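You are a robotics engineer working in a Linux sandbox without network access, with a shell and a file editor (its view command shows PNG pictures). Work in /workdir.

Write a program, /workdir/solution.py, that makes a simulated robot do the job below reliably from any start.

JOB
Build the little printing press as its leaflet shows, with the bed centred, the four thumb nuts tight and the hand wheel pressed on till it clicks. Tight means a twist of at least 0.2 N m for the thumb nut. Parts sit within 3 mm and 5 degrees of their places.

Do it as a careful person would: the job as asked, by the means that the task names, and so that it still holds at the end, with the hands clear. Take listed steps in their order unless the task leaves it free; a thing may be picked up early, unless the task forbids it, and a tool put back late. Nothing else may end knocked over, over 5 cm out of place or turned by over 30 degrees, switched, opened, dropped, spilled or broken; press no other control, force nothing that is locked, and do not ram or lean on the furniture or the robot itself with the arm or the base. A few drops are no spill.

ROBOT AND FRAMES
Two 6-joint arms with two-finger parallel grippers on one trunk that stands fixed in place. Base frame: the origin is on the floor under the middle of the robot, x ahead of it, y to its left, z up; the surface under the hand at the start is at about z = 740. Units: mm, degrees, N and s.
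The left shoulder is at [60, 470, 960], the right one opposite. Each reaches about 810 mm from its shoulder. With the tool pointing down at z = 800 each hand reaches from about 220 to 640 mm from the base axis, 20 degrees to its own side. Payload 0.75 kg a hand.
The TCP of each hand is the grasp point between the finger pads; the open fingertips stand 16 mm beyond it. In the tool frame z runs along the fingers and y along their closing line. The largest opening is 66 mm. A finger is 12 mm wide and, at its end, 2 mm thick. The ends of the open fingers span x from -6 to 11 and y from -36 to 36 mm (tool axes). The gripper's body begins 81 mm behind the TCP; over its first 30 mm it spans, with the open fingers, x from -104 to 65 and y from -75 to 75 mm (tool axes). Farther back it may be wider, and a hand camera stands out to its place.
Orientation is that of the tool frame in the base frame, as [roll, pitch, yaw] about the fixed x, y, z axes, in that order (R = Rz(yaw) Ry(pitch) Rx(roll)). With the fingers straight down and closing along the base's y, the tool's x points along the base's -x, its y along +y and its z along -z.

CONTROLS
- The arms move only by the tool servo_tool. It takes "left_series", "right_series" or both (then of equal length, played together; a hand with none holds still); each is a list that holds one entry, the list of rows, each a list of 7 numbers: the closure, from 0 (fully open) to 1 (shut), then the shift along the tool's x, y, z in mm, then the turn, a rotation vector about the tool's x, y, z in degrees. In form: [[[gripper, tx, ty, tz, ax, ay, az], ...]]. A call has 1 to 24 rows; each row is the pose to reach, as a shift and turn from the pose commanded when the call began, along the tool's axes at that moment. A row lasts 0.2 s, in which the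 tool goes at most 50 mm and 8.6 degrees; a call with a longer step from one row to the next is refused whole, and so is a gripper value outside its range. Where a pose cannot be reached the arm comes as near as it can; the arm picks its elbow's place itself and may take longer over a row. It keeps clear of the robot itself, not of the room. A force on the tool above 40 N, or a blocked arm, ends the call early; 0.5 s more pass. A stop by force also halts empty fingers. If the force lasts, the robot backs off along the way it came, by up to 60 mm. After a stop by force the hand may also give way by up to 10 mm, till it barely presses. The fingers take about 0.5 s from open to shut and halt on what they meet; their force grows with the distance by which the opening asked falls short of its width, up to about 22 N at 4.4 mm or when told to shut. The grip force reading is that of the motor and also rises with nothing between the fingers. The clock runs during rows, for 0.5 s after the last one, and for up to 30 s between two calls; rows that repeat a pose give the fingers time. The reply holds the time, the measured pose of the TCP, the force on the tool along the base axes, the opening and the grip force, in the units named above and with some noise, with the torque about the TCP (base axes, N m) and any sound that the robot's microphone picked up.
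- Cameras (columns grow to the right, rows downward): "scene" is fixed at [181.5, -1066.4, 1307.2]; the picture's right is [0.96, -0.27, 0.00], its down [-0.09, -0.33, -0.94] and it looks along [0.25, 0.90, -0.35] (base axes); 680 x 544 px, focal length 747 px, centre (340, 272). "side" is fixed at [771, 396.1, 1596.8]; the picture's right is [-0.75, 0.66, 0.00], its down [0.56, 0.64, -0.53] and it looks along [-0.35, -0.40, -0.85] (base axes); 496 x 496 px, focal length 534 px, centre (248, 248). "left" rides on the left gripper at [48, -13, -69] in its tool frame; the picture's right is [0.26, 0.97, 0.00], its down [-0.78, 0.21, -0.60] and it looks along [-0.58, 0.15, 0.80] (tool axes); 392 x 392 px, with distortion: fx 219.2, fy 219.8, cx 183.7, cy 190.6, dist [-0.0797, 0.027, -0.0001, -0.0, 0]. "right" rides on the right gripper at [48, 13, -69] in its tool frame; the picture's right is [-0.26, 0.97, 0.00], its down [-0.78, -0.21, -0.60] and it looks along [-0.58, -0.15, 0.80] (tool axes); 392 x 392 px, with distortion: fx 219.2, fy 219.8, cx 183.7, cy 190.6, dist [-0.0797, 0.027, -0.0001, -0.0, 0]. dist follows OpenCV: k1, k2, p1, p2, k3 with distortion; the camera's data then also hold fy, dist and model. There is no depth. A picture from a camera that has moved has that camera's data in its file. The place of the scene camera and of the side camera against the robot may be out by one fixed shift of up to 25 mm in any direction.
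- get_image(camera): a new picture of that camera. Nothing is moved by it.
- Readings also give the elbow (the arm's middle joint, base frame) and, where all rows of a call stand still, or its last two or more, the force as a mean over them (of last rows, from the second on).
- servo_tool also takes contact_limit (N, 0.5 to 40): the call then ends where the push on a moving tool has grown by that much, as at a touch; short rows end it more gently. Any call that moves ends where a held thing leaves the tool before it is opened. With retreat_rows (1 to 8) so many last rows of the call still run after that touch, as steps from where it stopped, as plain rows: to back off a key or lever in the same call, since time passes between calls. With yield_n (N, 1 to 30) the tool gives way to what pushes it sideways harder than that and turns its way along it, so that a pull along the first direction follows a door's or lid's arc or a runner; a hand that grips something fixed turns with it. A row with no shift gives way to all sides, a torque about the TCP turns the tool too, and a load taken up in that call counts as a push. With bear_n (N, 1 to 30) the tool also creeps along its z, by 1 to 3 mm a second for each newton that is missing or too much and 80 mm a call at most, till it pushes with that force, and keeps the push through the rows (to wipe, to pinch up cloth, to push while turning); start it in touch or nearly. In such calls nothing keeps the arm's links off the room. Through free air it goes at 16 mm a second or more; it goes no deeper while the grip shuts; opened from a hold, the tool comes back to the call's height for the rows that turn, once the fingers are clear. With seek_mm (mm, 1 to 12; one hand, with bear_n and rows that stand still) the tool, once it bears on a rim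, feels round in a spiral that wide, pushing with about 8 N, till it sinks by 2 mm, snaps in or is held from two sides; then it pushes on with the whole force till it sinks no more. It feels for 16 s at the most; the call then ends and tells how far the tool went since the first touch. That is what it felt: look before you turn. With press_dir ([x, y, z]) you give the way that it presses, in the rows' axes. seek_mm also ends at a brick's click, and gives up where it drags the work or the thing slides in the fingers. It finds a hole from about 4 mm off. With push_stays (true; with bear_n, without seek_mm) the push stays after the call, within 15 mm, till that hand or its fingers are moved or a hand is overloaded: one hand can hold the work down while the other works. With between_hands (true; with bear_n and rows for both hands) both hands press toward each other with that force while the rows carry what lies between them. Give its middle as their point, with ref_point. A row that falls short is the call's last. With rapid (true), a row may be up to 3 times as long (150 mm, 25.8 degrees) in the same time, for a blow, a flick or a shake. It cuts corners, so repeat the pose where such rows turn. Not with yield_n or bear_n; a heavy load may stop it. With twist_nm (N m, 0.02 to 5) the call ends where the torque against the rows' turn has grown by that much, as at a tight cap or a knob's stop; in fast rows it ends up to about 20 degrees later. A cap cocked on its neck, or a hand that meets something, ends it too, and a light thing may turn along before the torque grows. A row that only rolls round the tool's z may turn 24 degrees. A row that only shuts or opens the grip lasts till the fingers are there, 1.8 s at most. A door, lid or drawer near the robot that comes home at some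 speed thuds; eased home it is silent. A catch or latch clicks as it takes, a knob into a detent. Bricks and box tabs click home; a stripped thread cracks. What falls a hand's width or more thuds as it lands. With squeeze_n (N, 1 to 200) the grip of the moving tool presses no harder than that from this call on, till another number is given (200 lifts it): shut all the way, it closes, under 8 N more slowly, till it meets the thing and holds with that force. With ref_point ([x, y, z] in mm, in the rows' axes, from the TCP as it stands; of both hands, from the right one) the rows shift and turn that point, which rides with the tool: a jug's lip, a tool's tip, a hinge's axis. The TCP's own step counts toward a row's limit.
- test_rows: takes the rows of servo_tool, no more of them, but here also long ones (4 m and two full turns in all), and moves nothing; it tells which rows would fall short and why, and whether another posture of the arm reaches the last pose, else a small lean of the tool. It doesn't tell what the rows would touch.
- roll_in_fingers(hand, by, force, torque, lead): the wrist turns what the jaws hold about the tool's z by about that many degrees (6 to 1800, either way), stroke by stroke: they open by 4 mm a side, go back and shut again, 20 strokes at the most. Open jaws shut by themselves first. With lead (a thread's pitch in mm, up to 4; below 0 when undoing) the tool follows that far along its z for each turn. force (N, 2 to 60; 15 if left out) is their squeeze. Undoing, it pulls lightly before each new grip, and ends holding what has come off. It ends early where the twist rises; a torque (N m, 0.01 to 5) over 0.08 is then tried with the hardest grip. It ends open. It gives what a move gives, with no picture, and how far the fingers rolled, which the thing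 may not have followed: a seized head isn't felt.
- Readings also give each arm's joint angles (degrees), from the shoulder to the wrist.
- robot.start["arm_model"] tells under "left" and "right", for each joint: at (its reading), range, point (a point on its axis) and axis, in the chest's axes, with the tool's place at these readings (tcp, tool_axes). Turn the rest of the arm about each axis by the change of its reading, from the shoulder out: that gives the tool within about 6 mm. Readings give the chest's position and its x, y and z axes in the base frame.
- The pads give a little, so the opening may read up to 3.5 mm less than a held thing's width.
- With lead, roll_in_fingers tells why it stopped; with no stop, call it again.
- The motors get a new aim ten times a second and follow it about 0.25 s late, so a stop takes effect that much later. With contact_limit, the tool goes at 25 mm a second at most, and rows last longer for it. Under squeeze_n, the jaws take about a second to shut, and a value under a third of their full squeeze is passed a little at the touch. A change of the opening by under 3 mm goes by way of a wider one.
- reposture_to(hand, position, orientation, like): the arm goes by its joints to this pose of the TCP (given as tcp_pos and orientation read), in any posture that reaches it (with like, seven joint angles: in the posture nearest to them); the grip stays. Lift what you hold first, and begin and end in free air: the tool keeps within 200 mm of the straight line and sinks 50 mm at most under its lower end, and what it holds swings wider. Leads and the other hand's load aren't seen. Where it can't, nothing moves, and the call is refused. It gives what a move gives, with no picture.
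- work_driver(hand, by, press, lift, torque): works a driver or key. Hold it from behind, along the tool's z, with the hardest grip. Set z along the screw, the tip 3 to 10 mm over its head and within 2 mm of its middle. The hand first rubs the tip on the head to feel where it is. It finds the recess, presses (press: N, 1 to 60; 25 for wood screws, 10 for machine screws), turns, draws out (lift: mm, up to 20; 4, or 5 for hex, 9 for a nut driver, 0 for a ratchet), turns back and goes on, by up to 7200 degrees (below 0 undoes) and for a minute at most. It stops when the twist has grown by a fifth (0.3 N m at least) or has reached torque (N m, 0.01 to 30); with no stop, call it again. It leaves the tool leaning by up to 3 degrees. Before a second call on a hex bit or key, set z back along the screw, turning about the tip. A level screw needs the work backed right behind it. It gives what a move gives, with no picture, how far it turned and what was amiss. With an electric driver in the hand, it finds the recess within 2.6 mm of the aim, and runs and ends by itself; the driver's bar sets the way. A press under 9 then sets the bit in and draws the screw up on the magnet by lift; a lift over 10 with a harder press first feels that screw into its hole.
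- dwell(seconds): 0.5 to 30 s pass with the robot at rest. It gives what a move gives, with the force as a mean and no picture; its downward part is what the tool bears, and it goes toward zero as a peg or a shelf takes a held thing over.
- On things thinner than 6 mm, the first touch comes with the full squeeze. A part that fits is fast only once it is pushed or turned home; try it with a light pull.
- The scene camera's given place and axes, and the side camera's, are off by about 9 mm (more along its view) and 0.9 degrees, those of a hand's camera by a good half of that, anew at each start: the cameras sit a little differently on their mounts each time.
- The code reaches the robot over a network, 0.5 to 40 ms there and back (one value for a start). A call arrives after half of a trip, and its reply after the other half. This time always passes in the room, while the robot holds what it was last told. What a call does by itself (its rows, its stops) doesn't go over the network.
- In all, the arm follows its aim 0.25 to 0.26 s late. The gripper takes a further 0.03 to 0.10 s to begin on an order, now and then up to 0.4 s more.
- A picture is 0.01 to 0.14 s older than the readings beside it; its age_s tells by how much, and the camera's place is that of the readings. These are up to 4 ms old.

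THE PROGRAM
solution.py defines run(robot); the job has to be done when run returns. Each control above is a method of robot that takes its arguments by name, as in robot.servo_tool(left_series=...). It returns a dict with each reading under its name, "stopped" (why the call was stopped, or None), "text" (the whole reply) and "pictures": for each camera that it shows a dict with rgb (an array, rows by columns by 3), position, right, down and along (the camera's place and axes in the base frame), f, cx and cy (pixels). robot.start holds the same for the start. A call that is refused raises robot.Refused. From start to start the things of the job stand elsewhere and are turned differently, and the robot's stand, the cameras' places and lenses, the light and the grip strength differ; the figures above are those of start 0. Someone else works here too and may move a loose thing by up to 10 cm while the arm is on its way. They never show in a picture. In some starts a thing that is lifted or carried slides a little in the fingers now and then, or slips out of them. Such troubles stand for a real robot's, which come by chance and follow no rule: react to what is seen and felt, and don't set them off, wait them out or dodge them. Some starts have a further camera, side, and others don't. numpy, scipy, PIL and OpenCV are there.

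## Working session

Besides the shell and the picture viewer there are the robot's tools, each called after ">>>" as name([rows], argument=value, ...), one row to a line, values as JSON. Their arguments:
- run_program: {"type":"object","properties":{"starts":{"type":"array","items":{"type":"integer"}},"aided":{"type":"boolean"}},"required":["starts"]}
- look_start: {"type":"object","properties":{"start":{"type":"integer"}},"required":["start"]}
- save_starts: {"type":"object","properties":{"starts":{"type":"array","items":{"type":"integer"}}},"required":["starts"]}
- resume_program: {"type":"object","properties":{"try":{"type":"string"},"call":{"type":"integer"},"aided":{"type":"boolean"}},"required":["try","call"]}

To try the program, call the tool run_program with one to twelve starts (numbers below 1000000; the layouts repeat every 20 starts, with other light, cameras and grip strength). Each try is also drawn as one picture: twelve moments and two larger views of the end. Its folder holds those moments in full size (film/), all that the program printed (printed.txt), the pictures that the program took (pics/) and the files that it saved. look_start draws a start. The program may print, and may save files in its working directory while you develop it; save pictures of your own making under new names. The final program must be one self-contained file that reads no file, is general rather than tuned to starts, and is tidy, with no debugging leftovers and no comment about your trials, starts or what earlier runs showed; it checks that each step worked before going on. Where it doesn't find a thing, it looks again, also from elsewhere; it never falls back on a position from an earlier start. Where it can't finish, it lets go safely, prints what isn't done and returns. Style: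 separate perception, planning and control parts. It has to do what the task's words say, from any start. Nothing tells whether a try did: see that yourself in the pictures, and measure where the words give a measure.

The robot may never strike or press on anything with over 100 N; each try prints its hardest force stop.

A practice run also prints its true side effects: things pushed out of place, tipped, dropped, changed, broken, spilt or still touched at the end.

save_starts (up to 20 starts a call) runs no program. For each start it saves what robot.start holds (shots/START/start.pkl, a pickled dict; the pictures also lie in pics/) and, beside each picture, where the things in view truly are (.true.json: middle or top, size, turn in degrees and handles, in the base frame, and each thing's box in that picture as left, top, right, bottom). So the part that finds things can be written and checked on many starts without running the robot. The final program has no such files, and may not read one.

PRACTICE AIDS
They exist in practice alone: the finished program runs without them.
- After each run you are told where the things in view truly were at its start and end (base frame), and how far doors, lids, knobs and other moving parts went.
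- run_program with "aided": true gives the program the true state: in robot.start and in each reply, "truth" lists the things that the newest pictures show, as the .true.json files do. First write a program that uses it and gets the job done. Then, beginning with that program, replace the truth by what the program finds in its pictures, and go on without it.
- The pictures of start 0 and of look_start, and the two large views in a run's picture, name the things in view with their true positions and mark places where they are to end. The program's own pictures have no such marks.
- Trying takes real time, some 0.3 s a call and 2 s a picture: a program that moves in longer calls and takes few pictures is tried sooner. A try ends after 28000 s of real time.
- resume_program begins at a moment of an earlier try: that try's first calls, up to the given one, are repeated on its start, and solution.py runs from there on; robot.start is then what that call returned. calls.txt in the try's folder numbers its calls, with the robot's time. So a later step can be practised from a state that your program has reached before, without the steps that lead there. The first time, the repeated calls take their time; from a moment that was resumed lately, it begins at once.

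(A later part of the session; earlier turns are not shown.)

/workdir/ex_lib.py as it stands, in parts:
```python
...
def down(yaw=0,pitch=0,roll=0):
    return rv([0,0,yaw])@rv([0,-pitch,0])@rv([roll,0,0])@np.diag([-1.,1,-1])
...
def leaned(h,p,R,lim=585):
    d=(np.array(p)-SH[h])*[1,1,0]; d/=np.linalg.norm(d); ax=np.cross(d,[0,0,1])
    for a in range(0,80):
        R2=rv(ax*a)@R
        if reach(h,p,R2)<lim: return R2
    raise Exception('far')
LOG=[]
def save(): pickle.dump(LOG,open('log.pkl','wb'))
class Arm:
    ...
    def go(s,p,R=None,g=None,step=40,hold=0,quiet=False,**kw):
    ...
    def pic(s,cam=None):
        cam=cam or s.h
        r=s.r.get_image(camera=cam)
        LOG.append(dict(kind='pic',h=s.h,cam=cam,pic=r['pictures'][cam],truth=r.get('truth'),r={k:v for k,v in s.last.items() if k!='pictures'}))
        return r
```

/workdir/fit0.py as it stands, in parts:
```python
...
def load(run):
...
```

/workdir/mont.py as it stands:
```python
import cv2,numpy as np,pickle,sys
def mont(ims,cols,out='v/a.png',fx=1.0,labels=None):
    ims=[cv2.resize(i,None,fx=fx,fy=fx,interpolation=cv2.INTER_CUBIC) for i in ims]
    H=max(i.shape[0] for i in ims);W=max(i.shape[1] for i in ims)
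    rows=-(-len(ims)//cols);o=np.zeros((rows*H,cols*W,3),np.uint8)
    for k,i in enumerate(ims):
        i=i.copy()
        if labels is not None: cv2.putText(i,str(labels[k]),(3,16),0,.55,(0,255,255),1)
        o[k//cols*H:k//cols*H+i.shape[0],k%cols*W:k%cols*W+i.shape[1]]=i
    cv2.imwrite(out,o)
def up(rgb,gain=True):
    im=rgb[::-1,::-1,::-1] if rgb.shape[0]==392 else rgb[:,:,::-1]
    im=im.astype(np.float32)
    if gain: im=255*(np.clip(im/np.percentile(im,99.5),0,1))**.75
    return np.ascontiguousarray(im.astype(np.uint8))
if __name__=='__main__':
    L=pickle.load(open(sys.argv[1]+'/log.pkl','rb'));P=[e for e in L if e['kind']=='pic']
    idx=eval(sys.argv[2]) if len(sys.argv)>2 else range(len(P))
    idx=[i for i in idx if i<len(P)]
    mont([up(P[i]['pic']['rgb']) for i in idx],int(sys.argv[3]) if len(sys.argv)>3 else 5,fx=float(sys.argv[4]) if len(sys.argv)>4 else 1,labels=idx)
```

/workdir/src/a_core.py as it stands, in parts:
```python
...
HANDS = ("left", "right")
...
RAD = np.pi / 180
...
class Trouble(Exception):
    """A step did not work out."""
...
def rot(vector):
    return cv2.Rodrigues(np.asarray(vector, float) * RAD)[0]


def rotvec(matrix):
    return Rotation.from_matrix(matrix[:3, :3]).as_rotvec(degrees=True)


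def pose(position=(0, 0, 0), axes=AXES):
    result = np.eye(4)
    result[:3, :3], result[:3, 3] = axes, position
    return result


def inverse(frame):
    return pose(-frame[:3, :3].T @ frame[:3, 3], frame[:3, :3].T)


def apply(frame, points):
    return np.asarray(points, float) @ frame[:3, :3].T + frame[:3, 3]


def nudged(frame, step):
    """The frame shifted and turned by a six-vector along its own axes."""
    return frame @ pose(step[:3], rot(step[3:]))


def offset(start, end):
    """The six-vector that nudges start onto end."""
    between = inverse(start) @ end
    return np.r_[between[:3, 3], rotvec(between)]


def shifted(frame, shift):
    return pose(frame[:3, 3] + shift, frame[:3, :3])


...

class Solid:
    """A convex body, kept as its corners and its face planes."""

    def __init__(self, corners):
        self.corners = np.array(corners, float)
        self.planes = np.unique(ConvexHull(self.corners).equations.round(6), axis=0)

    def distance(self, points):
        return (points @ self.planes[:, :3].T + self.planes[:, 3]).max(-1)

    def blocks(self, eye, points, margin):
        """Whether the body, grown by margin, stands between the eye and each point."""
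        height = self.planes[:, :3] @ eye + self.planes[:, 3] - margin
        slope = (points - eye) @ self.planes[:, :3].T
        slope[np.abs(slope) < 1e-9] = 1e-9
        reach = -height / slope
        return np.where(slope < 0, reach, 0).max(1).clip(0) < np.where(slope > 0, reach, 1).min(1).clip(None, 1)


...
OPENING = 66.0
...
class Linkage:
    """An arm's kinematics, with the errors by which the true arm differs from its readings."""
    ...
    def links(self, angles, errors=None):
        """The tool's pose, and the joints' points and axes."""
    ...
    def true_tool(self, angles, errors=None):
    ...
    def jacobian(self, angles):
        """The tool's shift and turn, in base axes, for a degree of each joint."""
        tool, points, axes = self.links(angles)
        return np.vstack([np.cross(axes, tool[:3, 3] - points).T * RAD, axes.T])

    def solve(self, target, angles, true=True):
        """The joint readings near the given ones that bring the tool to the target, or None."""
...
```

>>> run_program(starts=[0], aided=true)

```text
start 0: the program ran to its end; ended at 29 s after 31 calls; force stops 0; side effects: none; picture: runs/005_start0/film.png
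truly, at the start (base frame, mm): press base middle [568.0, 43.0, 801.0], turned -83.0 degrees; black saddle block middle [352.0, 134.0, 752.0], turned -99.0 degrees; white spacer block middle [348.0, 201.0, 762.0], turned -64.0 degrees; red clamp block middle [459.0, 213.0, 751.0], turned -86.0 degrees; bed rest middle [361.0, 318.0, 763.0], turned -7.0 degrees; black saddle block middle [398.0, -75.0, 752.0], turned -55.0 degrees; white spacer block middle [422.0, -150.0, 762.0], turned -91.0 degrees; red clamp block middle [464.0, -225.0, 751.0], turned -85.0 degrees; bed rest middle [527.0, -287.0, 763.0], turned -30.0 degrees; black roller middle [614.0, -150.0, 762.0], turned 180.0 degrees; silver roller middle [678.0, -171.0, 762.0], turned 180.0 degrees; press bed middle [628.0, 251.0, 746.0], turned -16.0 degrees; thumb nut middle [435.0, 73.0, 747.0], turned 68.0 degrees; thumb nut middle [533.0, 273.0, 747.0], turned 91.0 degrees; thumb nut middle [561.0, -79.0, 747.0], turned 84.0 degrees; thumb nut middle [556.0, -130.0, 747.0], turned 108.0 degrees
truly, at the end (base frame, mm): press base middle [568.0, 43.0, 801.0], turned -83.0 degrees; black saddle block middle [352.0, 134.0, 752.0], turned -99.0 degrees; white spacer block middle [348.0, 201.0, 762.0], turned -64.0 degrees; red clamp block middle [459.0, 213.0, 751.0], turned -86.0 degrees; bed rest middle [361.0, 318.0, 763.0], turned -7.0 degrees; black saddle block middle [398.0, -75.0, 752.0], turned -55.0 degrees; white spacer block middle [422.0, -150.0, 762.0], turned -91.0 degrees; red clamp block middle [464.0, -225.0, 751.0], turned -85.0 degrees; bed rest middle [527.0, -287.0, 763.0], turned -30.0 degrees; black roller middle [614.0, -150.0, 762.0], turned 180.0 degrees; silver roller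 middle [678.0, -171.0, 762.0], turned 180.0 degrees; press bed middle [628.0, 251.0, 746.0], turned -16.0 degrees; thumb nut middle [435.0, 73.0, 747.0], turned 68.0 degrees; thumb nut middle [533.0, 273.0, 747.0], turned 91.0 degrees; thumb nut middle [561.0, -79.0, 747.0], turned 84.0 degrees; thumb nut middle [556.0, -130.0, 747.0], turned 108.0 degrees
  0.01  0.15]
 [-0.01  0.99 -0.12]
 [-0.15 -0.12 -0.98]]
l [483.  99. 925.] err [-2.   1.8  1.4] [0.4 0.5 0. ] F [-12.9, 11.8, -1.2] w 65.9 
l [527.  103.7 874.3] err [-3.3  2.1 -0.3] [0.3 0.6 0.1] F [-14.3, 11.1, 0.4] w 65.9 
l [533.  99. 835.] err [-3.   1.4  0.7] [0.1 0.4 0.1] F [-10.5, 9.0, 2.5] w 65.9 
l [533.  99. 835.] err [-4.8 -4.6  1.4] [-0.2 -0.1 -0.4] F [-6.4, 4.2, 1.9] w 8.9 
l [523.  99. 835.] err [-2.2 -7.2 -1.3] [-0.4 -0.4 -1. ] F [18.6, -22.2, -3.6] w 3.2 
l [513.  99. 835.] err [ 0.2 -7.2 -4.8] [ 0.1  0.4 -0.8] F [-12.9, 10.6, -1.0] w 0.2 stopped in row 1 (left hand): the held thing left the tool; the commanded pose is now the measured one
l [513.  99. 839.] err [ 0.6 -7.6 -6.4] [ 0.2  0.5 -0.8] F [-11.9, 10.1, -1.4] w 0.2 
l [513.  99. 843.] err [-0.3 -7.3 -9.3] [ 0.4  0.8 -0.8] F [-8.9, 8.1, -3.4] w 0.2 
l [513.  99. 847.] err [ -0.3  -6.9 -11.5] [ 0.5  0.9 -0.8] F [-8.1, 6.9, -3.8] w 0.2 
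l [513.  99. 851.] err [ -0.5  -6.8 -13.2] [ 0.6  1.  -0.8] F [-4.2, 3.5, -4.4] w 0.2 
l [513.  99. 855.] err [ -0.9  -6.8 -15.7] [ 0.8  1.2 -0.8] F [-2.6, 3.7, -5.3] w 0.2 
l [513.  99. 859.] err [ -0.4  -6.9 -16.3] [ 0.8  1.2 -0.8] F [1.1, -1.9, -6.3] w 0.2 
l [513.  99. 863.] err [ -0.9  -6.6 -19.3] [ 1.   1.4 -0.9] F [1.6, -0.1, -7.5] w 0.2 
l [513.  99. 867.] err [ -1.1  -6.3 -20.6] [ 1.1  1.6 -0.9] F [1.5, -1.5, -7.2] w 0.2 
{'name': 'press base', 'centre': [568.0, 43.0, 801.0], 'size': [160.0, 160.0, 122.0], 'yaw': -83.0, 'tilt': 0, 'foot_top_z': [740.0, 862.0]}
l [513.  99. 863.] err [ -0.6  -6.7 -16.1] [ 1.   1.5 -0.9] F [10.7, -8.8, -3.1] w 0.2 
l [513.  99. 859.] err [  0.7  -7.9 -12. ] [ 0.6  1.  -0.8] F [17.4, -14.2, -2.4] w 0.2 
l [513.  99. 855.] err [ 1.5 -8.8 -8.6] [ 0.4  0.7 -0.9] F [12.7, -11.4, -0.2] w 0.2 
l [513.  99. 851.] err [ 1.7 -8.8 -6.1] [ 0.2  0.6 -0.9] F [10.2, -9.4, 2.1] w 0.2 
l [513.  99. 847.] err [ 2.3 -9.4 -2.8] [ 0.1  0.3 -0.9] F [9.0, -6.6, 3.3] w 0.2 
l [513.  99. 843.] err [ 2.8 -9.7  0.3] [-0.1  0.1 -0.9] F [-1.0, 0.8, 3.2] w 0.2 
l [513.  99. 839.] err [  2.7 -11.3   2.5] [-0.3 -0.1 -1. ] F [3.7, -2.4, 4.8] w 0.2 
l [513.  99. 835.] err [  2.  -10.9   2.7] [-0.3 -0.1 -1. ] F [2.7, -1.2, 4.6] w 0.2 
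l [513.  99. 835.] err [  1.7 -11.1  -0.8] [-0.3  0.1 -1. ] F [-5.3, 3.6, 1.3] w 65.9 
l [513.  99. 935.] err [  0.1  -9.2 -20.3] [ 0.9  1.5 -1. ] F [1.8, -2.5, -7.1] w 65.9 
{'name': 'press base', 'centre': [568.0, 43.0, 801.0], 'size': [160.0, 160.0, 122.0], 'yaw': -83.0, 'tilt': 0, 'foot_top_z': [740.0, 862.0]}
```

```bash
cd /workdir && cat ex_lib.py > solution.py && cat >> solution.py <<'E'
def run(robot):
    LOG.append(dict(kind='start',r=robot.start))
    L=Arm(robot,'left');R=Arm(robot,'right')
    p=np.array([533,99,815.]);Rl=leaned('left',p,down(0,0),560)
    L.go(p+[-10,0,100],Rl)
    L.go(p,Rl,step=25);L.pic()
    for i in range(16):
        r=L.go(L.p+[0,8,0],step=8)
        if i%3==2: print(L.pic()['truth'][0]['centre'])
        if r['stopped']:break
    print(r['text'])
    print(L.pic()['truth'][0])
    save()
E
```

```text
(no output)
```

>>> run_program(starts=[0], aided=true)

```text
start 0: the program ran to its end; ended at 15 s after 25 calls; force stops 0; side effects: none; picture: runs/006_start0/film.png
truly, at the start (base frame, mm): press base middle [568.0, 43.0, 801.0], turned -83.0 degrees; black saddle block middle [352.0, 134.0, 752.0], turned -99.0 degrees; white spacer block middle [348.0, 201.0, 762.0], turned -64.0 degrees; red clamp block middle [459.0, 213.0, 751.0], turned -86.0 degrees; bed rest middle [361.0, 318.0, 763.0], turned -7.0 degrees; black saddle block middle [398.0, -75.0, 752.0], turned -55.0 degrees; white spacer block middle [422.0, -150.0, 762.0], turned -91.0 degrees; red clamp block middle [464.0, -225.0, 751.0], turned -85.0 degrees; bed rest middle [527.0, -287.0, 763.0], turned -30.0 degrees; black roller middle [614.0, -150.0, 762.0], turned 180.0 degrees; silver roller middle [678.0, -171.0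, 762.0], turned 180.0 degrees; press bed middle [628.0, 251.0, 746.0], turned -16.0 degrees; thumb nut middle [435.0, 73.0, 747.0], turned 68.0 degrees; thumb nut middle [533.0, 273.0, 747.0], turned 91.0 degrees; thumb nut middle [561.0, -79.0, 747.0], turned 84.0 degrees; thumb nut middle [556.0, -130.0, 747.0], turned 108.0 degrees
truly, at the end (base frame, mm): press base middle [565.0, 46.0, 801.0], turned -85.0 degrees; black saddle block middle [352.0, 134.0, 752.0], turned -99.0 degrees; white spacer block middle [348.0, 201.0, 762.0], turned -64.0 degrees; red clamp block middle [459.0, 213.0, 751.0], turned -86.0 degrees; bed rest middle [361.0, 318.0, 763.0], turned -7.0 degrees; black saddle block middle [398.0, -75.0, 752.0], turned -55.0 degrees; white spacer block middle [422.0, -150.0, 762.0], turned -91.0 degrees; red clamp block middle [464.0, -225.0, 751.0], turned -85.0 degrees; bed rest middle [527.0, -287.0, 763.0], turned -30.0 degrees; black roller middle [614.0, -150.0, 762.0], turned 180.0 degrees; silver roller middle [678.0, -171.0, 762.0], turned 180.0 degrees; press bed middle [628.0, 251.0, 746.0], turned -16.0 degrees; thumb nut middle [435.0, 73.0, 747.0], turned 68.0 degrees; thumb nut middle [533.0, 273.0, 747.0], turned 91.0 degrees; thumb nut middle [561.0, -79.0, 747.0], turned 84.0 degrees; thumb nut middle [556.0, -130.0, 747.0], turned 108.0 degrees
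.6, -1.3] w 65.9 
l [533.  99. 815.] err [ 0.1 -2.3  5.7] [-0.4 -0.1  0. ] F [2.2, -2.2, 4.2] w 65.9 
l [533. 107. 815.] err [-1.5 -0.9 -7.2] [0.3 0.8 0.1] F [14.0, -10.5, -0.1] w 65.9 
l [533. 115. 815.] err [ -3.4  -0.7 -14.6] [0.7 1.3 0.1] F [19.1, -14.6, -4.7] w 65.9 
l [533. 123. 815.] err [ -3.4  -0.5 -14.5] [0.6 1.3 0.1] F [18.7, -13.8, -5.5] w 65.9 
[568.0, 43.0, 801.0]
l [533. 131. 815.] err [ -6.7  -8.5 -13.4] [ 0.2  1.2 -0.4] F [21.0, -19.1, -7.3] w 65.9 
l [533. 139. 815.] err [-10.6 -16.9 -12.1] [-0.3  0.9 -1.2] F [22.1, -23.1, -7.2] w 65.9 
l [533. 147. 815.] err [-14.3 -24.2 -10.9] [-0.5  0.8 -2.1] F [22.3, -24.0, -6.3] w 65.9 
[568.0, 43.0, 801.0]
l [533. 155. 815.] err [-18.4 -29.6 -10. ] [-0.5  0.7 -3.1] F [21.0, -24.8, -7.3] w 65.9 
l [533. 163. 815.] err [-22.  -34.   -8.6] [-0.4  0.7 -4.3] F [12.5, -15.6, -5.3] w 65.9 
l [533. 171. 815.] err [-22.7 -28.8  -9.2] [ 0.3  1.3 -5.1] F [12.8, -15.1, -3.4] w 65.9 
[565.0, 46.0, 801.0]
l [533. 179. 815.] err [-21.9 -30.5  -9.2] [ 0.3  1.2 -5.3] F [9.6, -15.2, -2.5] w 65.9 
l [533. 187. 815.] err [ -0.5   4.  -11.9] [0.3 1.4 0.5] F [17.8, -8.6, -5.0] w 65.9 
l [533. 195. 815.] err [ -2.5  -1.  -11.6] [0.4 1.3 0. ] F [17.7, -9.4, -6.1] w 65.9 
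[565.0, 46.0, 801.0]
l [533. 203. 815.] err [ -3.   -0.8 -10.6] [0.3 1.4 0. ] F [16.6, -9.5, -4.9] w 65.9 
l [533. 211. 815.] err [-3.3 -2.3 -9.9] [0.3 1.3 0. ] F [16.1, -8.2, -5.9] w 65.9 
l [533. 219. 815.] err [ -2.5  -1.4 -10.3] [0.2 1.4 0.1] F [16.6, -9.0, -4.8] w 65.9 
[565.0, 46.0, 801.0]
l [533. 227. 815.] err [ -2.3  -2.2 -11. ] [0.2 1.4 0. ] F [16.1, -8.5, -5.3] w 65.9 
clock: 15.4
left_tcp_pos: [530.7, 224.8, 804.0]
left_orientation: [-172.1, 8.8, -179.3]
left_force: [16.1, -8.5, -5.3]
left_moment: [0.22, 0.25, -0.07]
left_gripper_width: 65.9
left_gripper_force: 0.0
left_joint angles: [26.4, 39.0, 0.0, 82.4, 4.2, 47.3, 23.9]
left_elbow: [269.1, 366.8, 1154.6]
right_tcp_pos: [326.4, -133.1, 1059.8]
right_orientation: [-179.4, -0.4, -179.8]
right_force: [0.0, -0.7, -1.3]
right_moment: [0.05, 0.0, 0.02]
right_gripper_width: 66.1
right_gripper_force: 0.2
right_joint angles: [51.7, 14.6, 0.0, 70.7, 0.0, 95.4, 51.5]
right_elbow: [141.6, -365.2, 1235.4]
left joints allow a turn about the tool's z of: [200.0, -150.0]
chest position: [-0.0, 0.0, 960.2]
chest axes: [[1.0, 0.0, 0.0], [0.0, 1.0, 0.0], [0.0, 0.0, 1.0]]
{'name': 'press base', 'centre': [565.0, 46.0, 801.0], 'size': [160.0, 160.0, 122.0], 'yaw': -85.0, 'tilt': 0, 'foot_top_z': [740.0, 862.0]}
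```

```bash
cd /workdir && cat > stiff.py <<'E'
import sys,pickle,numpy as np
sys.path.insert(0,'src')
from a_core import *
np.set_printoptions(suppress=True,linewidth=200,precision=2)
L=pickle.load(open('runs/006_start0/log.pkl','rb'));st=L[0]['r']
K=Linkage(st,'left');rows=[]
for e in L:
    if e['kind']!='go':continue
    r=e['r'];q=np.array(r['left_joint angles'])[K.JOINTS]
    m=pose(r['left_tcp_pos'],Rotation.from_euler('xyz',r['left_orientation'],degrees=True).as_matrix())
    qm=K.solve(m,q,False);qc=K.solve(pose(e['p'],e['R']),q,False)
    J=K.jacobian(qm);tau=(J[:3].T/RAD/1000)@r['left_force']+J[3:].T@r['left_moment']
    print(e['p'],(qc-qm),tau);rows.append((qc-qm,tau,J))
D=np.array([r[0] for r in rows]);T=np.array([r[1] for r in rows])
for j in range(6): print(j,np.polyfit(D[:,j],T[:,j],1))
print(st['arm_model']['left'])
E
python3 stiff.py; cat runs/006_start0/calls.txt | head
```

```text
[523.  99. 915.] [ 0.06  0.25 -0.33 -0.28 -0.59 -0.03] [-0.09  2.04  5.25 -0.13  4.31 -0.04]
[533.  99. 815.] [-0.1   0.33  0.44 -0.24 -0.45 -0.04] [ 0.22 -2.64 -1.95 -0.06 -0.47 -0.03]
[533. 107. 815.] [-0.09 -1.06  0.73 -0.23 -0.49 -0.15] [-0.13 -2.23 -4.76 -0.12 -3.04 -0.03]
[533. 115. 815.] [-0.2  -1.78  0.71 -0.2  -0.38 -0.23] [ 0.06 -0.71 -5.46 -0.04 -4.16 -0.01]
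[533. 123. 815.] [-0.15 -1.7   0.54 -0.29 -0.23 -0.13] [ 0.02 -0.13 -5.08 -0.12 -3.96 -0.06]
[533. 131. 815.] [-0.92 -1.82  0.94 -0.5  -0.19 -0.35] [ 1.55  0.49 -5.79  0.26 -4.49  0.01]
[533. 139. 815.] [-1.76 -1.72  0.9  -0.76  0.27 -0.29] [ 2.91  0.24 -6.65  0.58 -4.8   0.02]
[533. 147. 815.] [-2.54 -1.73  1.12 -0.93  0.24 -0.05] [ 3.26 -0.22 -7.1   0.57 -4.8  -0.06]
[533. 155. 815.] [-3.24 -1.53  0.89 -0.95  0.33  0.28] [ 4.03  0.34 -6.84  0.83 -4.73 -0.05]
[533. 163. 815.] [-3.83 -1.32  0.77 -1.01  0.15  0.93] [ 2.77  0.05 -4.63  0.46 -3.49 -0.09]
[533. 171. 815.] [-3.48 -1.13  0.4  -0.94 -0.6   2.04] [ 2.69 -0.9  -5.14  0.47 -3.42 -0.15]
[533. 179. 815.] [-3.63 -1.32  0.73 -0.87 -0.67  2.07] [ 4.1  -1.01 -4.6   0.72 -2.93 -0.38]
[533. 187. 815.] [ 0.49 -1.45  0.4  -0.56 -0.32  0.23] [-0.87 -0.01 -4.83 -0.04 -3.32  0.02]
[533. 195. 815.] [-0.13 -1.55  0.64 -0.33 -0.42 -0.03] [-0.38  0.55 -4.64 -0.16 -3.31 -0.08]
[533. 203. 815.] [-0.08 -1.38  0.52 -0.49 -0.51  0.11] [ 0.05  0.06 -4.72  0.   -3.16 -0.03]
[533. 211. 815.] [-0.28 -1.34  0.57 -0.35 -0.51 -0.16] [-0.29  0.72 -4.14 -0.11 -2.95 -0.07]
[533. 219. 815.] [-0.1  -1.45  0.67 -0.53 -0.56  0.03] [ 0.1  -0.03 -4.82  0.   -3.16 -0.06]
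[533. 227. 815.] [-0.17 -1.61  0.82 -0.51 -0.55  0.05] [ 0.12  0.29 -4.52  0.01 -3.03 -0.07]
0 [-1.05 -0.05]
1 [-0.31 -0.57]
2 [-7.64  0.41]
3 [-1.07 -0.42]
4 [-3.13 -4.  ]
5 [-0.1  -0.04]
{'at': [50.42, 8.18, 0.0, 81.3, 0.21, 91.44, 50.17], 'range': [[-175.0, 175.0], [-104.0, 70.0], [0.0, 0.0], [2.0, 178.0], [-175.0, 175.0], [-105.0, 126.0], [-175.0, 175.0]], 'point': [[60.0, 470.0, -48.0], [60.0, 470.0, 0.0], [60.0, 470.0, 0.0], [124.7, 391.7, 288.5], [252.2, 237.5, 290.3], [315.9, 160.4, 291.2], [314.5, 161.5, 186.5]], 'axis': [[0.0, 0.0, -1.0], [0.7708, 0.6371, 0.0], [0.0, 0.0, 0.0], [0.7708, 0.6371, 0.0], [-0.6371, 0.7707, -0.0091], [0.7708, 0.6371, -0.0036], [0.013, -0.01, 0.9999]], 'slides': [False, False, False, False, False, False, False], 'tcp': [313.3, 162.4, 91.5], 'tool_axes': [[-0.9999, 0.0036, 0.0122], [0.0037, 0.9999, 0.0099], [-0.0122, 0.01, -0.9999]]}
1 2.0 s servo_tool
2 3.5 s servo_tool
3 3.6 s get_image
4 4.3 s servo_tool
5 5.0 s servo_tool
6 5.8 s servo_tool
7 5.8 s get_image
8 6.5 s servo_tool
9 7.2 s servo_tool
10 8.0 s servo_tool
```

View /workdir/runs/006_start0/film.png

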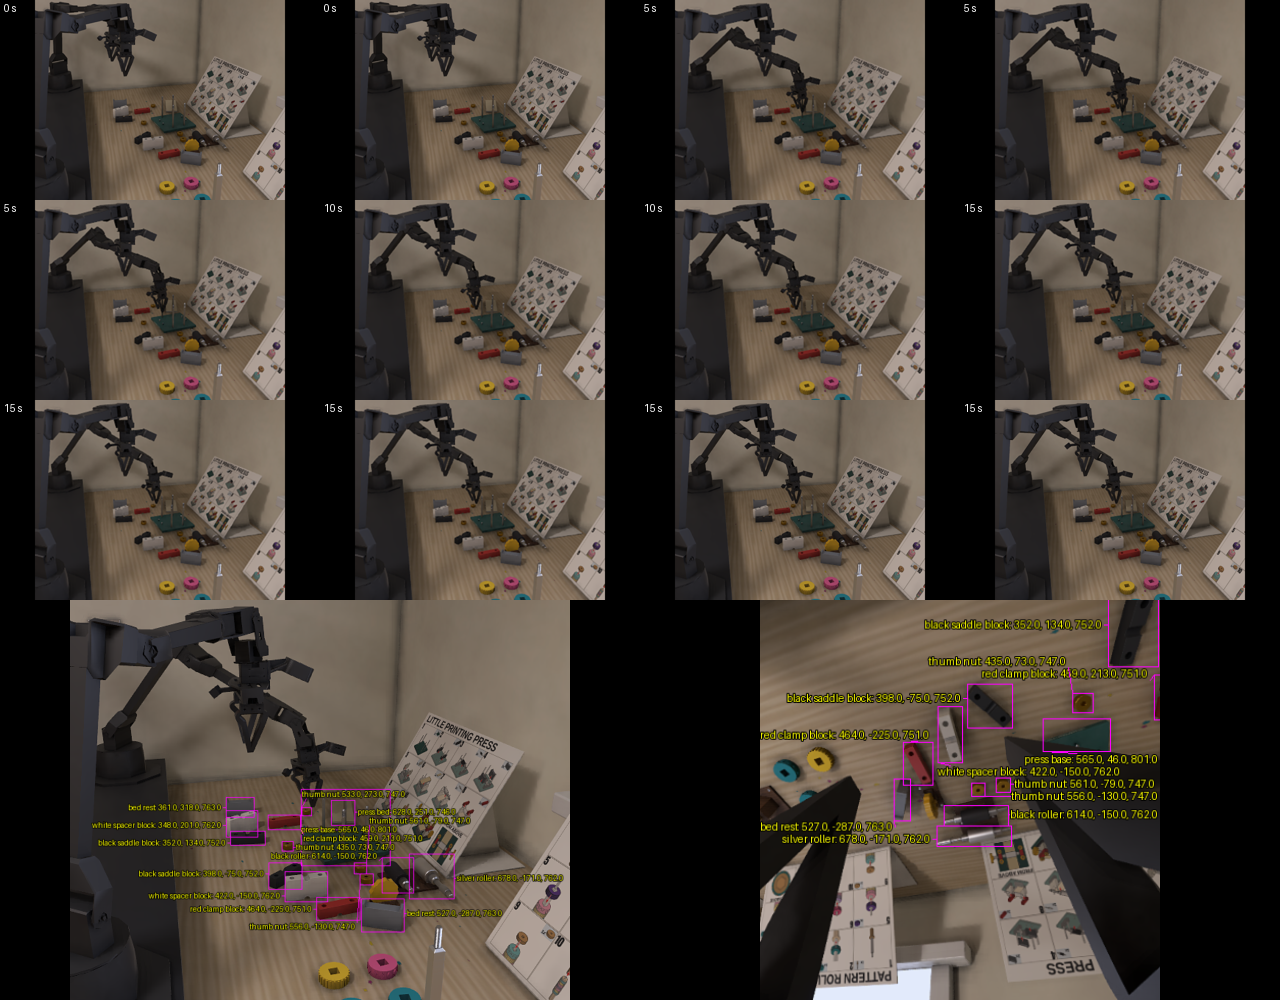

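```bash
cd /workdir
python3 - <<'E'
import pickle,numpy as np,json
from mont import *
ims=[];
for s in range(20):
    st=pickle.load(open(f'shots/{s}/start.pkl','rb'))
    im=st['pictures']['left' if s%2 else 'right']['rgb'][::-1,::-1,::-1]
    ims.append(np.ascontiguousarray(im[100:]))
    t=json.load(open(f'shots/{s}/pics/000_scene.true.json'))['things']
    print(s,st['chest position'],[ (x['centre'],x['yaw']) for x in t if x['name']=='press base'],list(st['pictures']))
mont(ims,4,labels=range(20))
E
```

```text
0 [-0.0, 0.0, 960.2] [([568.0, 43.0, 801.0], -83.0)] ['scene', 'right', 'left', 'side']
1 [0.3, 0.0, 959.8] [([563.0, 63.0, 801.0], -91.0)] ['scene', 'right', 'left', 'side']
2 [0.1, -0.0, 960.2] [([560.0, 57.0, 801.0], -82.0)] ['scene', 'right', 'left', 'side']
3 [0.0, -0.1, 959.8] [([554.0, 59.0, 801.0], -79.0)] ['scene', 'right', 'left', 'side']
4 [-0.1, 0.0, 960.0] [([541.0, 38.0, 801.0], -95.0)] ['scene', 'right', 'left', 'side']
5 [-0.1, 0.1, 960.1] [([552.0, 51.0, 801.0], -75.0)] ['scene', 'right', 'left', 'side']
6 [0.2, -0.1, 960.0] [([561.0, 49.0, 801.0], -96.0)] ['scene', 'right', 'left', 'side']
7 [0.1, -0.2, 960.0] [([544.0, 55.0, 801.0], -92.0)] ['scene', 'right', 'left', 'side']
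8 [-0.1, 0.0, 960.2] [([481.0, 50.0, 801.0], -77.0)] ['scene', 'right', 'left', 'side']
9 [-0.0, -0.2, 959.9] [([572.0, 52.0, 801.0], -91.0)] ['scene', 'right', 'left', 'side']
10 [0.0, 0.0, 960.0] [([574.0, 39.0, 801.0], -79.0)] ['scene', 'right', 'left', 'side']
11 [-0.0, 0.0, 960.0] [([571.0, 45.0, 801.0], -77.0)] ['scene', 'right', 'left', 'side']
12 [0.0, -0.0, 959.8] [([571.0, 43.0, 801.0], -82.0)] ['scene', 'right', 'left', 'side']
13 [-0.1, -0.1, 959.9] [([560.0, 50.0, 801.0], -90.0)] ['scene', 'right', 'left', 'side']
14 [-0.1, -0.0, 960.0] [([549.0, 64.0, 801.0], -82.0)] ['scene', 'right', 'left', 'side']
15 [0.1, -0.0, 959.9] [([544.0, 56.0, 801.0], -80.0)] ['scene', 'right', 'left', 'side']
16 [-0.1, 0.1, 960.1] [([533.0, 50.0, 801.0], -77.0)] ['scene', 'right', 'left', 'side']
17 [-0.1, -0.1, 959.9] [([498.0, 53.0, 801.0], -78.0)] ['scene', 'right', 'left', 'side']
18 [0.0, -0.0, 959.8] [([567.0, 50.0, 801.0], -74.0)] ['scene', 'right', 'left', 'side']
19 [0.0, -0.0, 960.0] [([574.0, 48.0, 801.0], -82.0)] ['scene', 'right', 'left', 'side']
```

View /workdir/v/a.png

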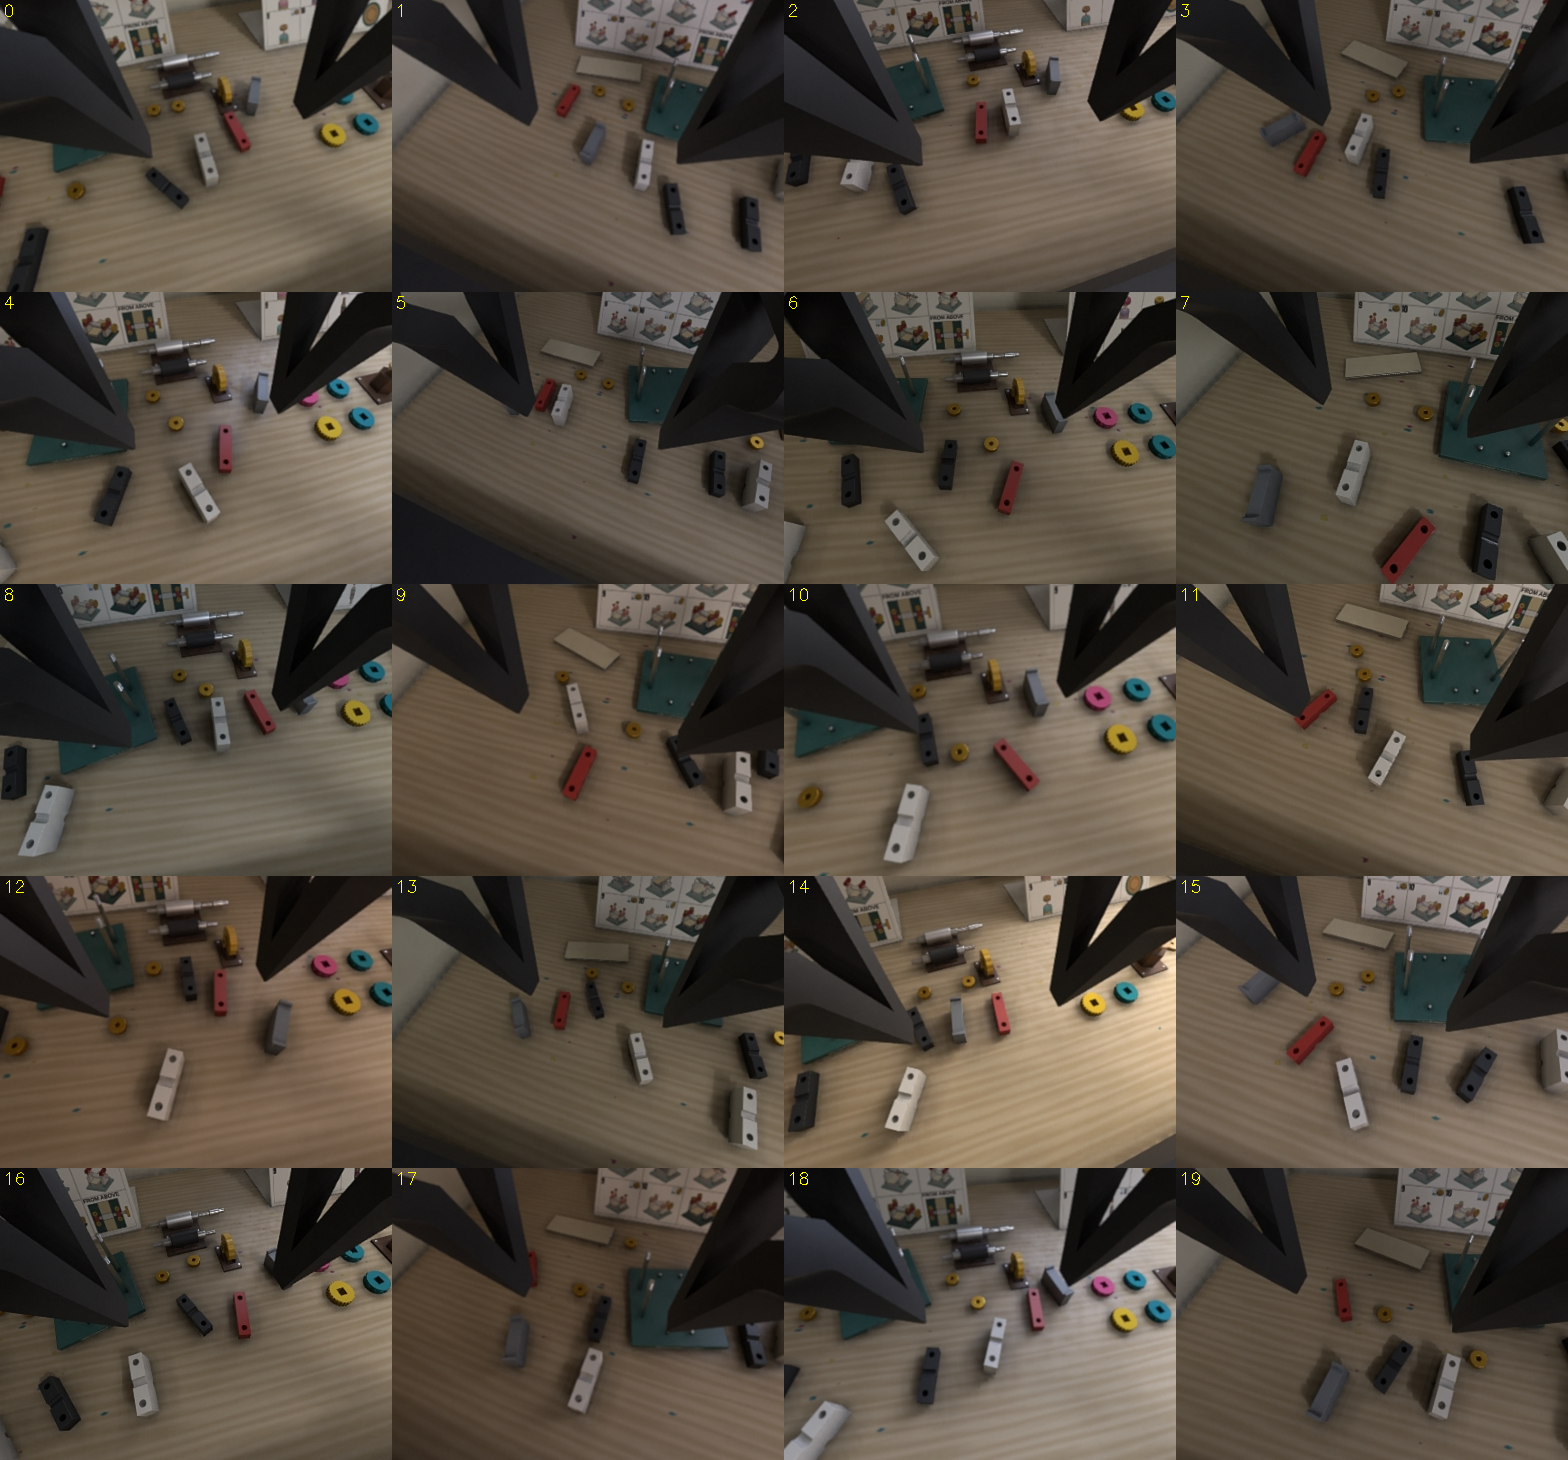

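```bash
cd /workdir && cat > src/d_arm.py <<'E'


# ======================================================================================================
# Control: one arm
# ======================================================================================================

class Arm:
    """Moves a soft arm in joint space, leading each joint by the play that its friction leaves."""

    PLAY = np.array([[-0.22, -1.3, -0.42, -0.25, -0.15, -0.18], [0.22, 0.35, 0.42, 0.25, 0.15, 0.18]])
    JERK = np.array([0.04, 0.1, 0.08, 0.05, 0.04, 0.04])

    def __init__(self, robot, hand, linkage):
        self.robot, self.hand, self.linkage = robot, hand, linkage
        self.angles = linkage.home
        self.note(robot.start)
        self.command = self.angles.copy()
        self.play = self.PLAY.copy()
        self.sense = np.zeros(6)
        self.closure = 0.0

    def note(self, reply):
        reading = read_pose(reply, self.hand)
        guess = np.array(reply[self.hand + "_joint angles"])[Linkage.JOINTS]
        angles = self.linkage.solve(reading, guess, true=False)
        self.angles = guess if angles is None else angles
        self.width = reply[self.hand + "_gripper_width"]
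        self.reply = reply

    @property
    def tool(self):
        return self.linkage.true_tool(self.angles)

    def reach(self, target, near=None):
        angles = self.linkage.solve(target, self.angles if near is None else near)
        if angles is None:
            raise Trouble(f"the {self.hand} arm cannot reach {target[:3, 3].round()}")
        return angles

    def send(self, commands, **options):
        """Plays commanded joint angles as rows; returns why the arm stopped, if it did."""
        steps, last = [], self.command
        for command in commands:
            change = offset(self.linkage.links(last)[0], self.linkage.links(command)[0])
            count = int(max(np.linalg.norm(change[:3]) / 46, np.linalg.norm(change[3:]) / 8)) + 1
            steps += list(np.linspace(last, command, count + 1)[1:])
            last = command
        for first in range(0, len(steps), 24):
            origin, batch = self.linkage.links(self.command)[0], steps[first:first + 24]
            rows = [[self.closure, *offset(origin, self.linkage.links(step)[0]).tolist()] for step in batch]
            self.note(self.robot.servo_tool(**{self.hand + "_series": [rows]}, **options))
            self.command = batch[-1]
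            if "commanded pose is now" in self.reply["text"]:
                self.command, self.sense = self.angles.copy(), np.zeros(6)
            if self.reply["stopped"]:
                break
        return self.reply["stopped"]

    def follow(self, path, free=True, **options):
        """Leads the joints through these readings. In free air, what they fall short by corrects the play."""
        here, command, commands, moved = self.angles, self.command, [], np.zeros(6, bool)
        for goal in path:
            moving = np.abs(goal - here) > 0.025
            self.sense = np.where(moving, np.sign(goal - here), self.sense)
            command = np.where(moving, goal + np.where(self.sense > 0, self.play[1], self.play[0]), command)
            here, moved = np.where(moving, goal, here), moved | moving
            commands.append(command)
        before = self.angles
        stopped = self.send(commands, **options)
        if free and not stopped:
            stuck = np.abs(self.angles - before) < 0.02
            short = moved * ((here - self.angles).clip(-0.6, 0.6) * 0.8 + stuck * self.sense * self.JERK)
            self.play += short * np.where([self.sense < 0, self.sense > 0], 1, 0.4)
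            usual, middle = np.ptp(self.PLAY, axis=0), self.play.mean(0)
            half = (self.play[1] - self.play[0]).clip(0.5 * usual, 1.6 * usual) / 2
            self.play = np.array([middle - half, middle + half])
        return stopped

    def sweep(self, waypoints, speed=34.0):
        """Goes through joint-space waypoints, easing in and out."""
        knots = np.array([self.angles, *waypoints])
        tools = [self.linkage.links(knot)[0] for knot in knots]
        changes = np.array([offset(a, b) for a, b in zip(tools, tools[1:])])
        lengths = np.maximum(np.linalg.norm(changes[:, :3], axis=1), 5.5 * np.linalg.norm(changes[:, 3:], axis=1))
        marks = np.r_[0, np.cumsum(lengths + 1e-6)]
        count = int(marks[-1] / speed) + 2
        pace = np.minimum(np.arange(1, count + 1), np.arange(count, 0, -1)).clip(None, 2.5) ** 1.5
        stations = np.cumsum(pace) / pace.sum() * marks[-1]
        return self.follow(np.array([np.interp(stations, marks, joint) for joint in knots.T]).T)

    def line(self, target, step=12.0, free=True, **options):
        """Goes straight to a pose of the true tool."""
        start = self.tool
        change = offset(start, target)
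        count = int(max(np.linalg.norm(change[:3]), 5 * np.linalg.norm(change[3:])) / step) + 1
        path = [self.angles]
        for share in np.linspace(0, 1, count + 1)[1:]:
            path.append(self.reach(nudged(start, share * change), path[-1]))
        return self.follow(path[1:], free, **options)

    def settle(self, target, slack, point=(0, 0, 0), tries=8):
        """Trims the joints that help most till a point of the tool is within slack (base axes) of its aim."""
        weights = 1 / np.array(slack, float)
        for attempt in range(tries + 1):
            tool = self.tool
            miss = weights * np.r_[apply(target, point) - apply(tool, point), rotvec(target @ inverse(tool))]
            if np.abs(miss).max() < 1 or attempt == tries:
                return np.abs(miss).max()
            effect = self.linkage.jacobian(self.angles)
            effect[:3] += np.cross(effect[3:].T, tool[:3, :3] @ point).T * RAD
            effect *= weights[:, None]
            choices = []
            for used in list(itertools.product((0, 1), repeat=6))[1:]:
                step = np.linalg.lstsq(effect * used, miss, rcond=1e-9)[0]
                risk = self.JERK * used * np.where(step * self.sense > 0, 1, 2)
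                choices.append((((miss - effect @ step) ** 2).sum() + ((effect * risk) ** 2).sum(), tuple(step)))
            if self.follow([self.angles + min(choices)[1]]):
                return np.inf

    def grip(self, width, **options):
        self.closure = float(np.clip(1 - width / OPENING, 0, 1))
        return self.send([self.command], **options)

    def special(self, control, **arguments):
        """Runs a control that moves the arm by itself."""
        lead = self.command - self.angles
        self.note(control(**arguments))
        self.command = self.angles + lead
        return self.reply
E
python3 - <<'E'
s=open('/workdir/src/a_core.py').read()
s=s.replace('''class Solid:''','''def read_pose(reply, hand):
    axes = Rotation.from_euler("xyz", reply[hand + "_orientation"], degrees=True).as_matrix()
    return pose(reply[hand + "_tcp_pos"], axes)


def downward(yaw=0.0, pitch=0.0, roll=0.0):
    """Tool axes with the fingers down; pitch swings their tips forward, away from the camera."""
    return rot(Z * yaw) @ rot(X * roll) @ rot(Y * -pitch) @ np.diag([-1.0, 1, -1])


class Solid:''',1)
open('/workdir/src/a_core.py','w').write(s)
E
cat > src/y_rec.py <<'E'


# ---- development only
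import pickle, time
np.set_printoptions(suppress=True, linewidth=200, precision=2)
class Recorder:
    def __init__(self, robot):
        self.robot, self.start, self.Refused, self.log = robot, robot.start, robot.Refused, [("start", {}, robot.start)]
    def __getattr__(self, name):
        def call(**kw):
            r = getattr(self.robot, name)(**kw)
            self.log.append((name, kw, r))
            return r
        return call
    def save(self):
        pickle.dump(self.log, open("log.pkl", "wb"))
E
cat > t_survey.py <<'E'
def run(robot):
    robot = Recorder(robot)
    arms = {h: Arm(robot, h, Linkage(robot.start, h)) for h in HANDS}
    def go(a, x, y, z, yaw, pitch):
        s = 1 if a.hand == "left" else -1
        q = a.reach(pose((x, s * y, z), downward(s * yaw, pitch)))
        a.sweep([q]); 
        return q
    go(arms["right"], 230, 380, 980, 0, 10)
    for h in HANDS:
        a = arms[h]
        for p in ((290, 210, 990, 0, 18), (430, 290, 930, 5, 25), (400, 110, 950, -25, 28), (270, 130, 900, -30, 3)):
            q = go(a, *p); robot.get_image(camera=h)
        go(a, 230, 380, 980, 0, 10)
    robot.save()
E
cat > mk.sh <<'E'
#!/bin/sh
# usage: mk.sh [dev tail]; without one, builds the final program
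cd /workdir
cat src/[a-x]_*.py > lib.py
if [ -n "$1" ]; then cat lib.py src/y_rec.py "$@" > solution.py; else cp lib.py solution.py; fi
python3 -m py_compile solution.py
E
chmod +x mk.sh; cat > t_settle.py <<'E'
def run(robot):
    robot = Recorder(robot)
    arms = {h: Arm(robot, h, Linkage(robot.start, h)) for h in HANDS}
    rs=np.random.default_rng(0)
    for h in HANDS[::-1]:
        a=arms[h]; s = 1 if h == "left" else -1
        for k in range(5):
            T=pose((rs.uniform(280,380),s*rs.uniform(30,100),rs.uniform(870,900)),downward(rs.uniform(-20,20)))
            a.sweep([a.reach(shifted(T,Z*30))])
            a.line(T); e0=np.r_[a.tool[:3,3]-T[:3,3],rotvec(a.tool@inverse(T))]
            n=len(robot.log); m=a.settle(T,(.3,.3,1.5,.5,.5,.3),(0,0,25)); n=len(robot.log)-n
            T2=shifted(a.tool,-8*Z); a.line(T2,4); e1=np.r_[a.tool[:3,3]-T2[:3,3],rotvec(a.tool@inverse(T2))]
            T2=shifted(T2,-60*Z); a.line(T2); e2=np.r_[a.tool[:3,3]-T2[:3,3],rotvec(a.tool@inverse(T2))]
            print(h[0],e0.round(1),n,round(m,1),e1.round(1),e2.round(1))
            a.line(T,25)
        print(a.play)
        a.sweep([a.reach(pose((230,s*380,980),downward(0,10)))])
    print(robot.test_rows(left_series=[[[0,0,0,1,0,0,0]]])['text'])
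    robot.save()
E
./mk.sh t_settle.py
```

```text
(no output)
```

>>> run_program(starts=[1], aided=true)

```text
start 1: the program ran to its end; ended at 128 s after 128 calls; force stops 0; side effects: none; picture: runs/007_start1/film.png
truly, at the start (base frame, mm): press base middle [563.0, 63.0, 801.0], turned -91.0 degrees; black saddle block middle [353.0, 65.0, 752.0], turned -72.0 degrees; white spacer block middle [408.0, 132.0, 762.0], turned -85.0 degrees; red clamp block middle [505.0, 323.0, 751.0], turned -95.0 degrees; bed rest middle [418.0, 233.0, 763.0], turned -6.0 degrees; black saddle block middle [367.0, -62.0, 752.0], turned -89.0 degrees; white spacer block middle [469.0, -133.0, 762.0], turned -105.0 degrees; red clamp block middle [387.0, -202.0, 751.0], turned -106.0 degrees; bed rest middle [481.0, -316.0, 763.0], turned -26.0 degrees; black roller middle [614.0, -150.0, 762.0], turned 180.0 degrees; silver roller middle [678.0, -171.0, 762.0], turned 180.0 degrees; press bed middle [630.0, 266.0, 746.0], turned 7.0 degrees; thumb nut middle [534.0, 192.0, 747.0], turned 95.0 degrees; thumb nut middle [552.0, 265.0, 747.0], turned 70.0 degrees; thumb nut middle [554.0, -60.0, 747.0], turned 105.0 degrees; thumb nut middle [553.0, -186.0, 747.0], turned 99.0 degrees
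truly, at the end (base frame, mm): press base middle [563.0, 63.0, 801.0], turned -91.0 degrees; black saddle block middle [353.0, 65.0, 752.0], turned -72.0 degrees; white spacer block middle [408.0, 132.0, 762.0], turned -85.0 degrees; red clamp block middle [505.0, 323.0, 751.0], turned -95.0 degrees; bed rest middle [418.0, 233.0, 763.0], turned -6.0 degrees; black saddle block middle [367.0, -62.0, 752.0], turned -89.0 degrees; white spacer block middle [469.0, -133.0, 762.0], turned -105.0 degrees; red clamp block middle [387.0, -202.0, 751.0], turned -106.0 degrees; bed rest middle [481.0, -316.0, 763.0], turned -26.0 degrees; black roller middle [614.0, -150.0, 762.0], turned 180.0 degrees; silver roller middle [678.0, -171.0, 762.0], turned 180.0 degrees; press bed middle [630.0, 266.0, 746.0], turned 7.0 degrees; thumb nut middle [534.0, 192.0, 747.0], turned 95.0 degrees; thumb nut middle [552.0, 265.0, 747.0], turned 70.0 degrees; thumb nut middle [554.0, -60.0, 747.0], turned 105.0 degrees; thumb nut middle [553.0, -186.0, 747.0], turned 99.0 degrees
r [ 0.8  0.5  2.5 -0.  -0.3 -0.1] 8 3.8 [ 0.  -0.5 -3.1 -0.5  0.3  0.1] [-0.7 -0.4  1.9  0.1 -0.3 -0.1]
r [-1.3 -0.5 -1.3 -0.1 -0.  -0.1] 8 1.5 [-0.1  1.2 -0.  -0.   0.2 -0.3] [ 0.5  0.1 -1.1 -0.  -0.  -0.3]
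r [ 0.8 -0.3  1.3  0.1 -0.4  0.1] 8 1.1 [ 1.3 -0.2  2.  -0.  -0.4  0. ] [ 0.1 -1.   0.7 -0.  -0.3  0. ]
r [-0.7  0.5  2.3 -0.3 -0.1 -0. ] 8 1.5 [-0.8 -0.2 -1.3  0.   0.1  0. ] [-0.3 -0.   1.2 -0.1  0.   0.1]
r [-0.4 -0.1 -2.  -0.1 -0.1  0.2] 3 1.0 [-0.7  0.2  1.   0.   0.1 -0. ] [-0.1  0.7 -0.9 -0.  -0.1 -0.1]
[[-0.15 -1.23 -0.78 -0.08 -0.03 -0.05]
 [ 0.19  0.55  0.28  0.21  0.45  0.32]]
l [-0.  -2.1  0.5 -0.4 -0.   0.2] 8 1.8 [-0.1 -0.1  0.3 -0.2 -0.1 -0. ] [-1.6  0.9  0.9  0.2  0.1  0. ]
l [ 1.4 -2.5 -0.4 -0.1 -0.  -0. ] 8 3.9 [-1.7  0.4  1.9 -0.4  0.2 -0.5] [ 0.2 -0.6  0.6  0.  -0.  -0. ]
l [-1.1  0.2 -0.1  0.   0.3 -0.1] 8 3.4 [-0.1 -0.4  1.3 -0.2 -0.1 -0.3] [ 1.1 -1.1 -0.7 -0.  -0.2 -0.3]
l [-0.9  0.3  0.5  0.3  0.1  0.4] 8 2.1 [-1.  -0.4  1.3 -0.2  0.2  0. ] [-0.6  0.8  0.1 -0.  -0.  -0.1]
l [-2.5 -1.  -2.6  0.3 -0.1 -0. ] 8 2.0 [ 1.2  0.   0.1  0.2 -0.2 -0.2] [ 0.1 -0.6  2.1  0.1  0.1  0. ]
[[-0.17 -1.34 -0.05 -0.12 -0.74 -0.32]
 [ 0.05  0.36  0.99  0.27 -0.26 -0.01]]
every row is in reach
```

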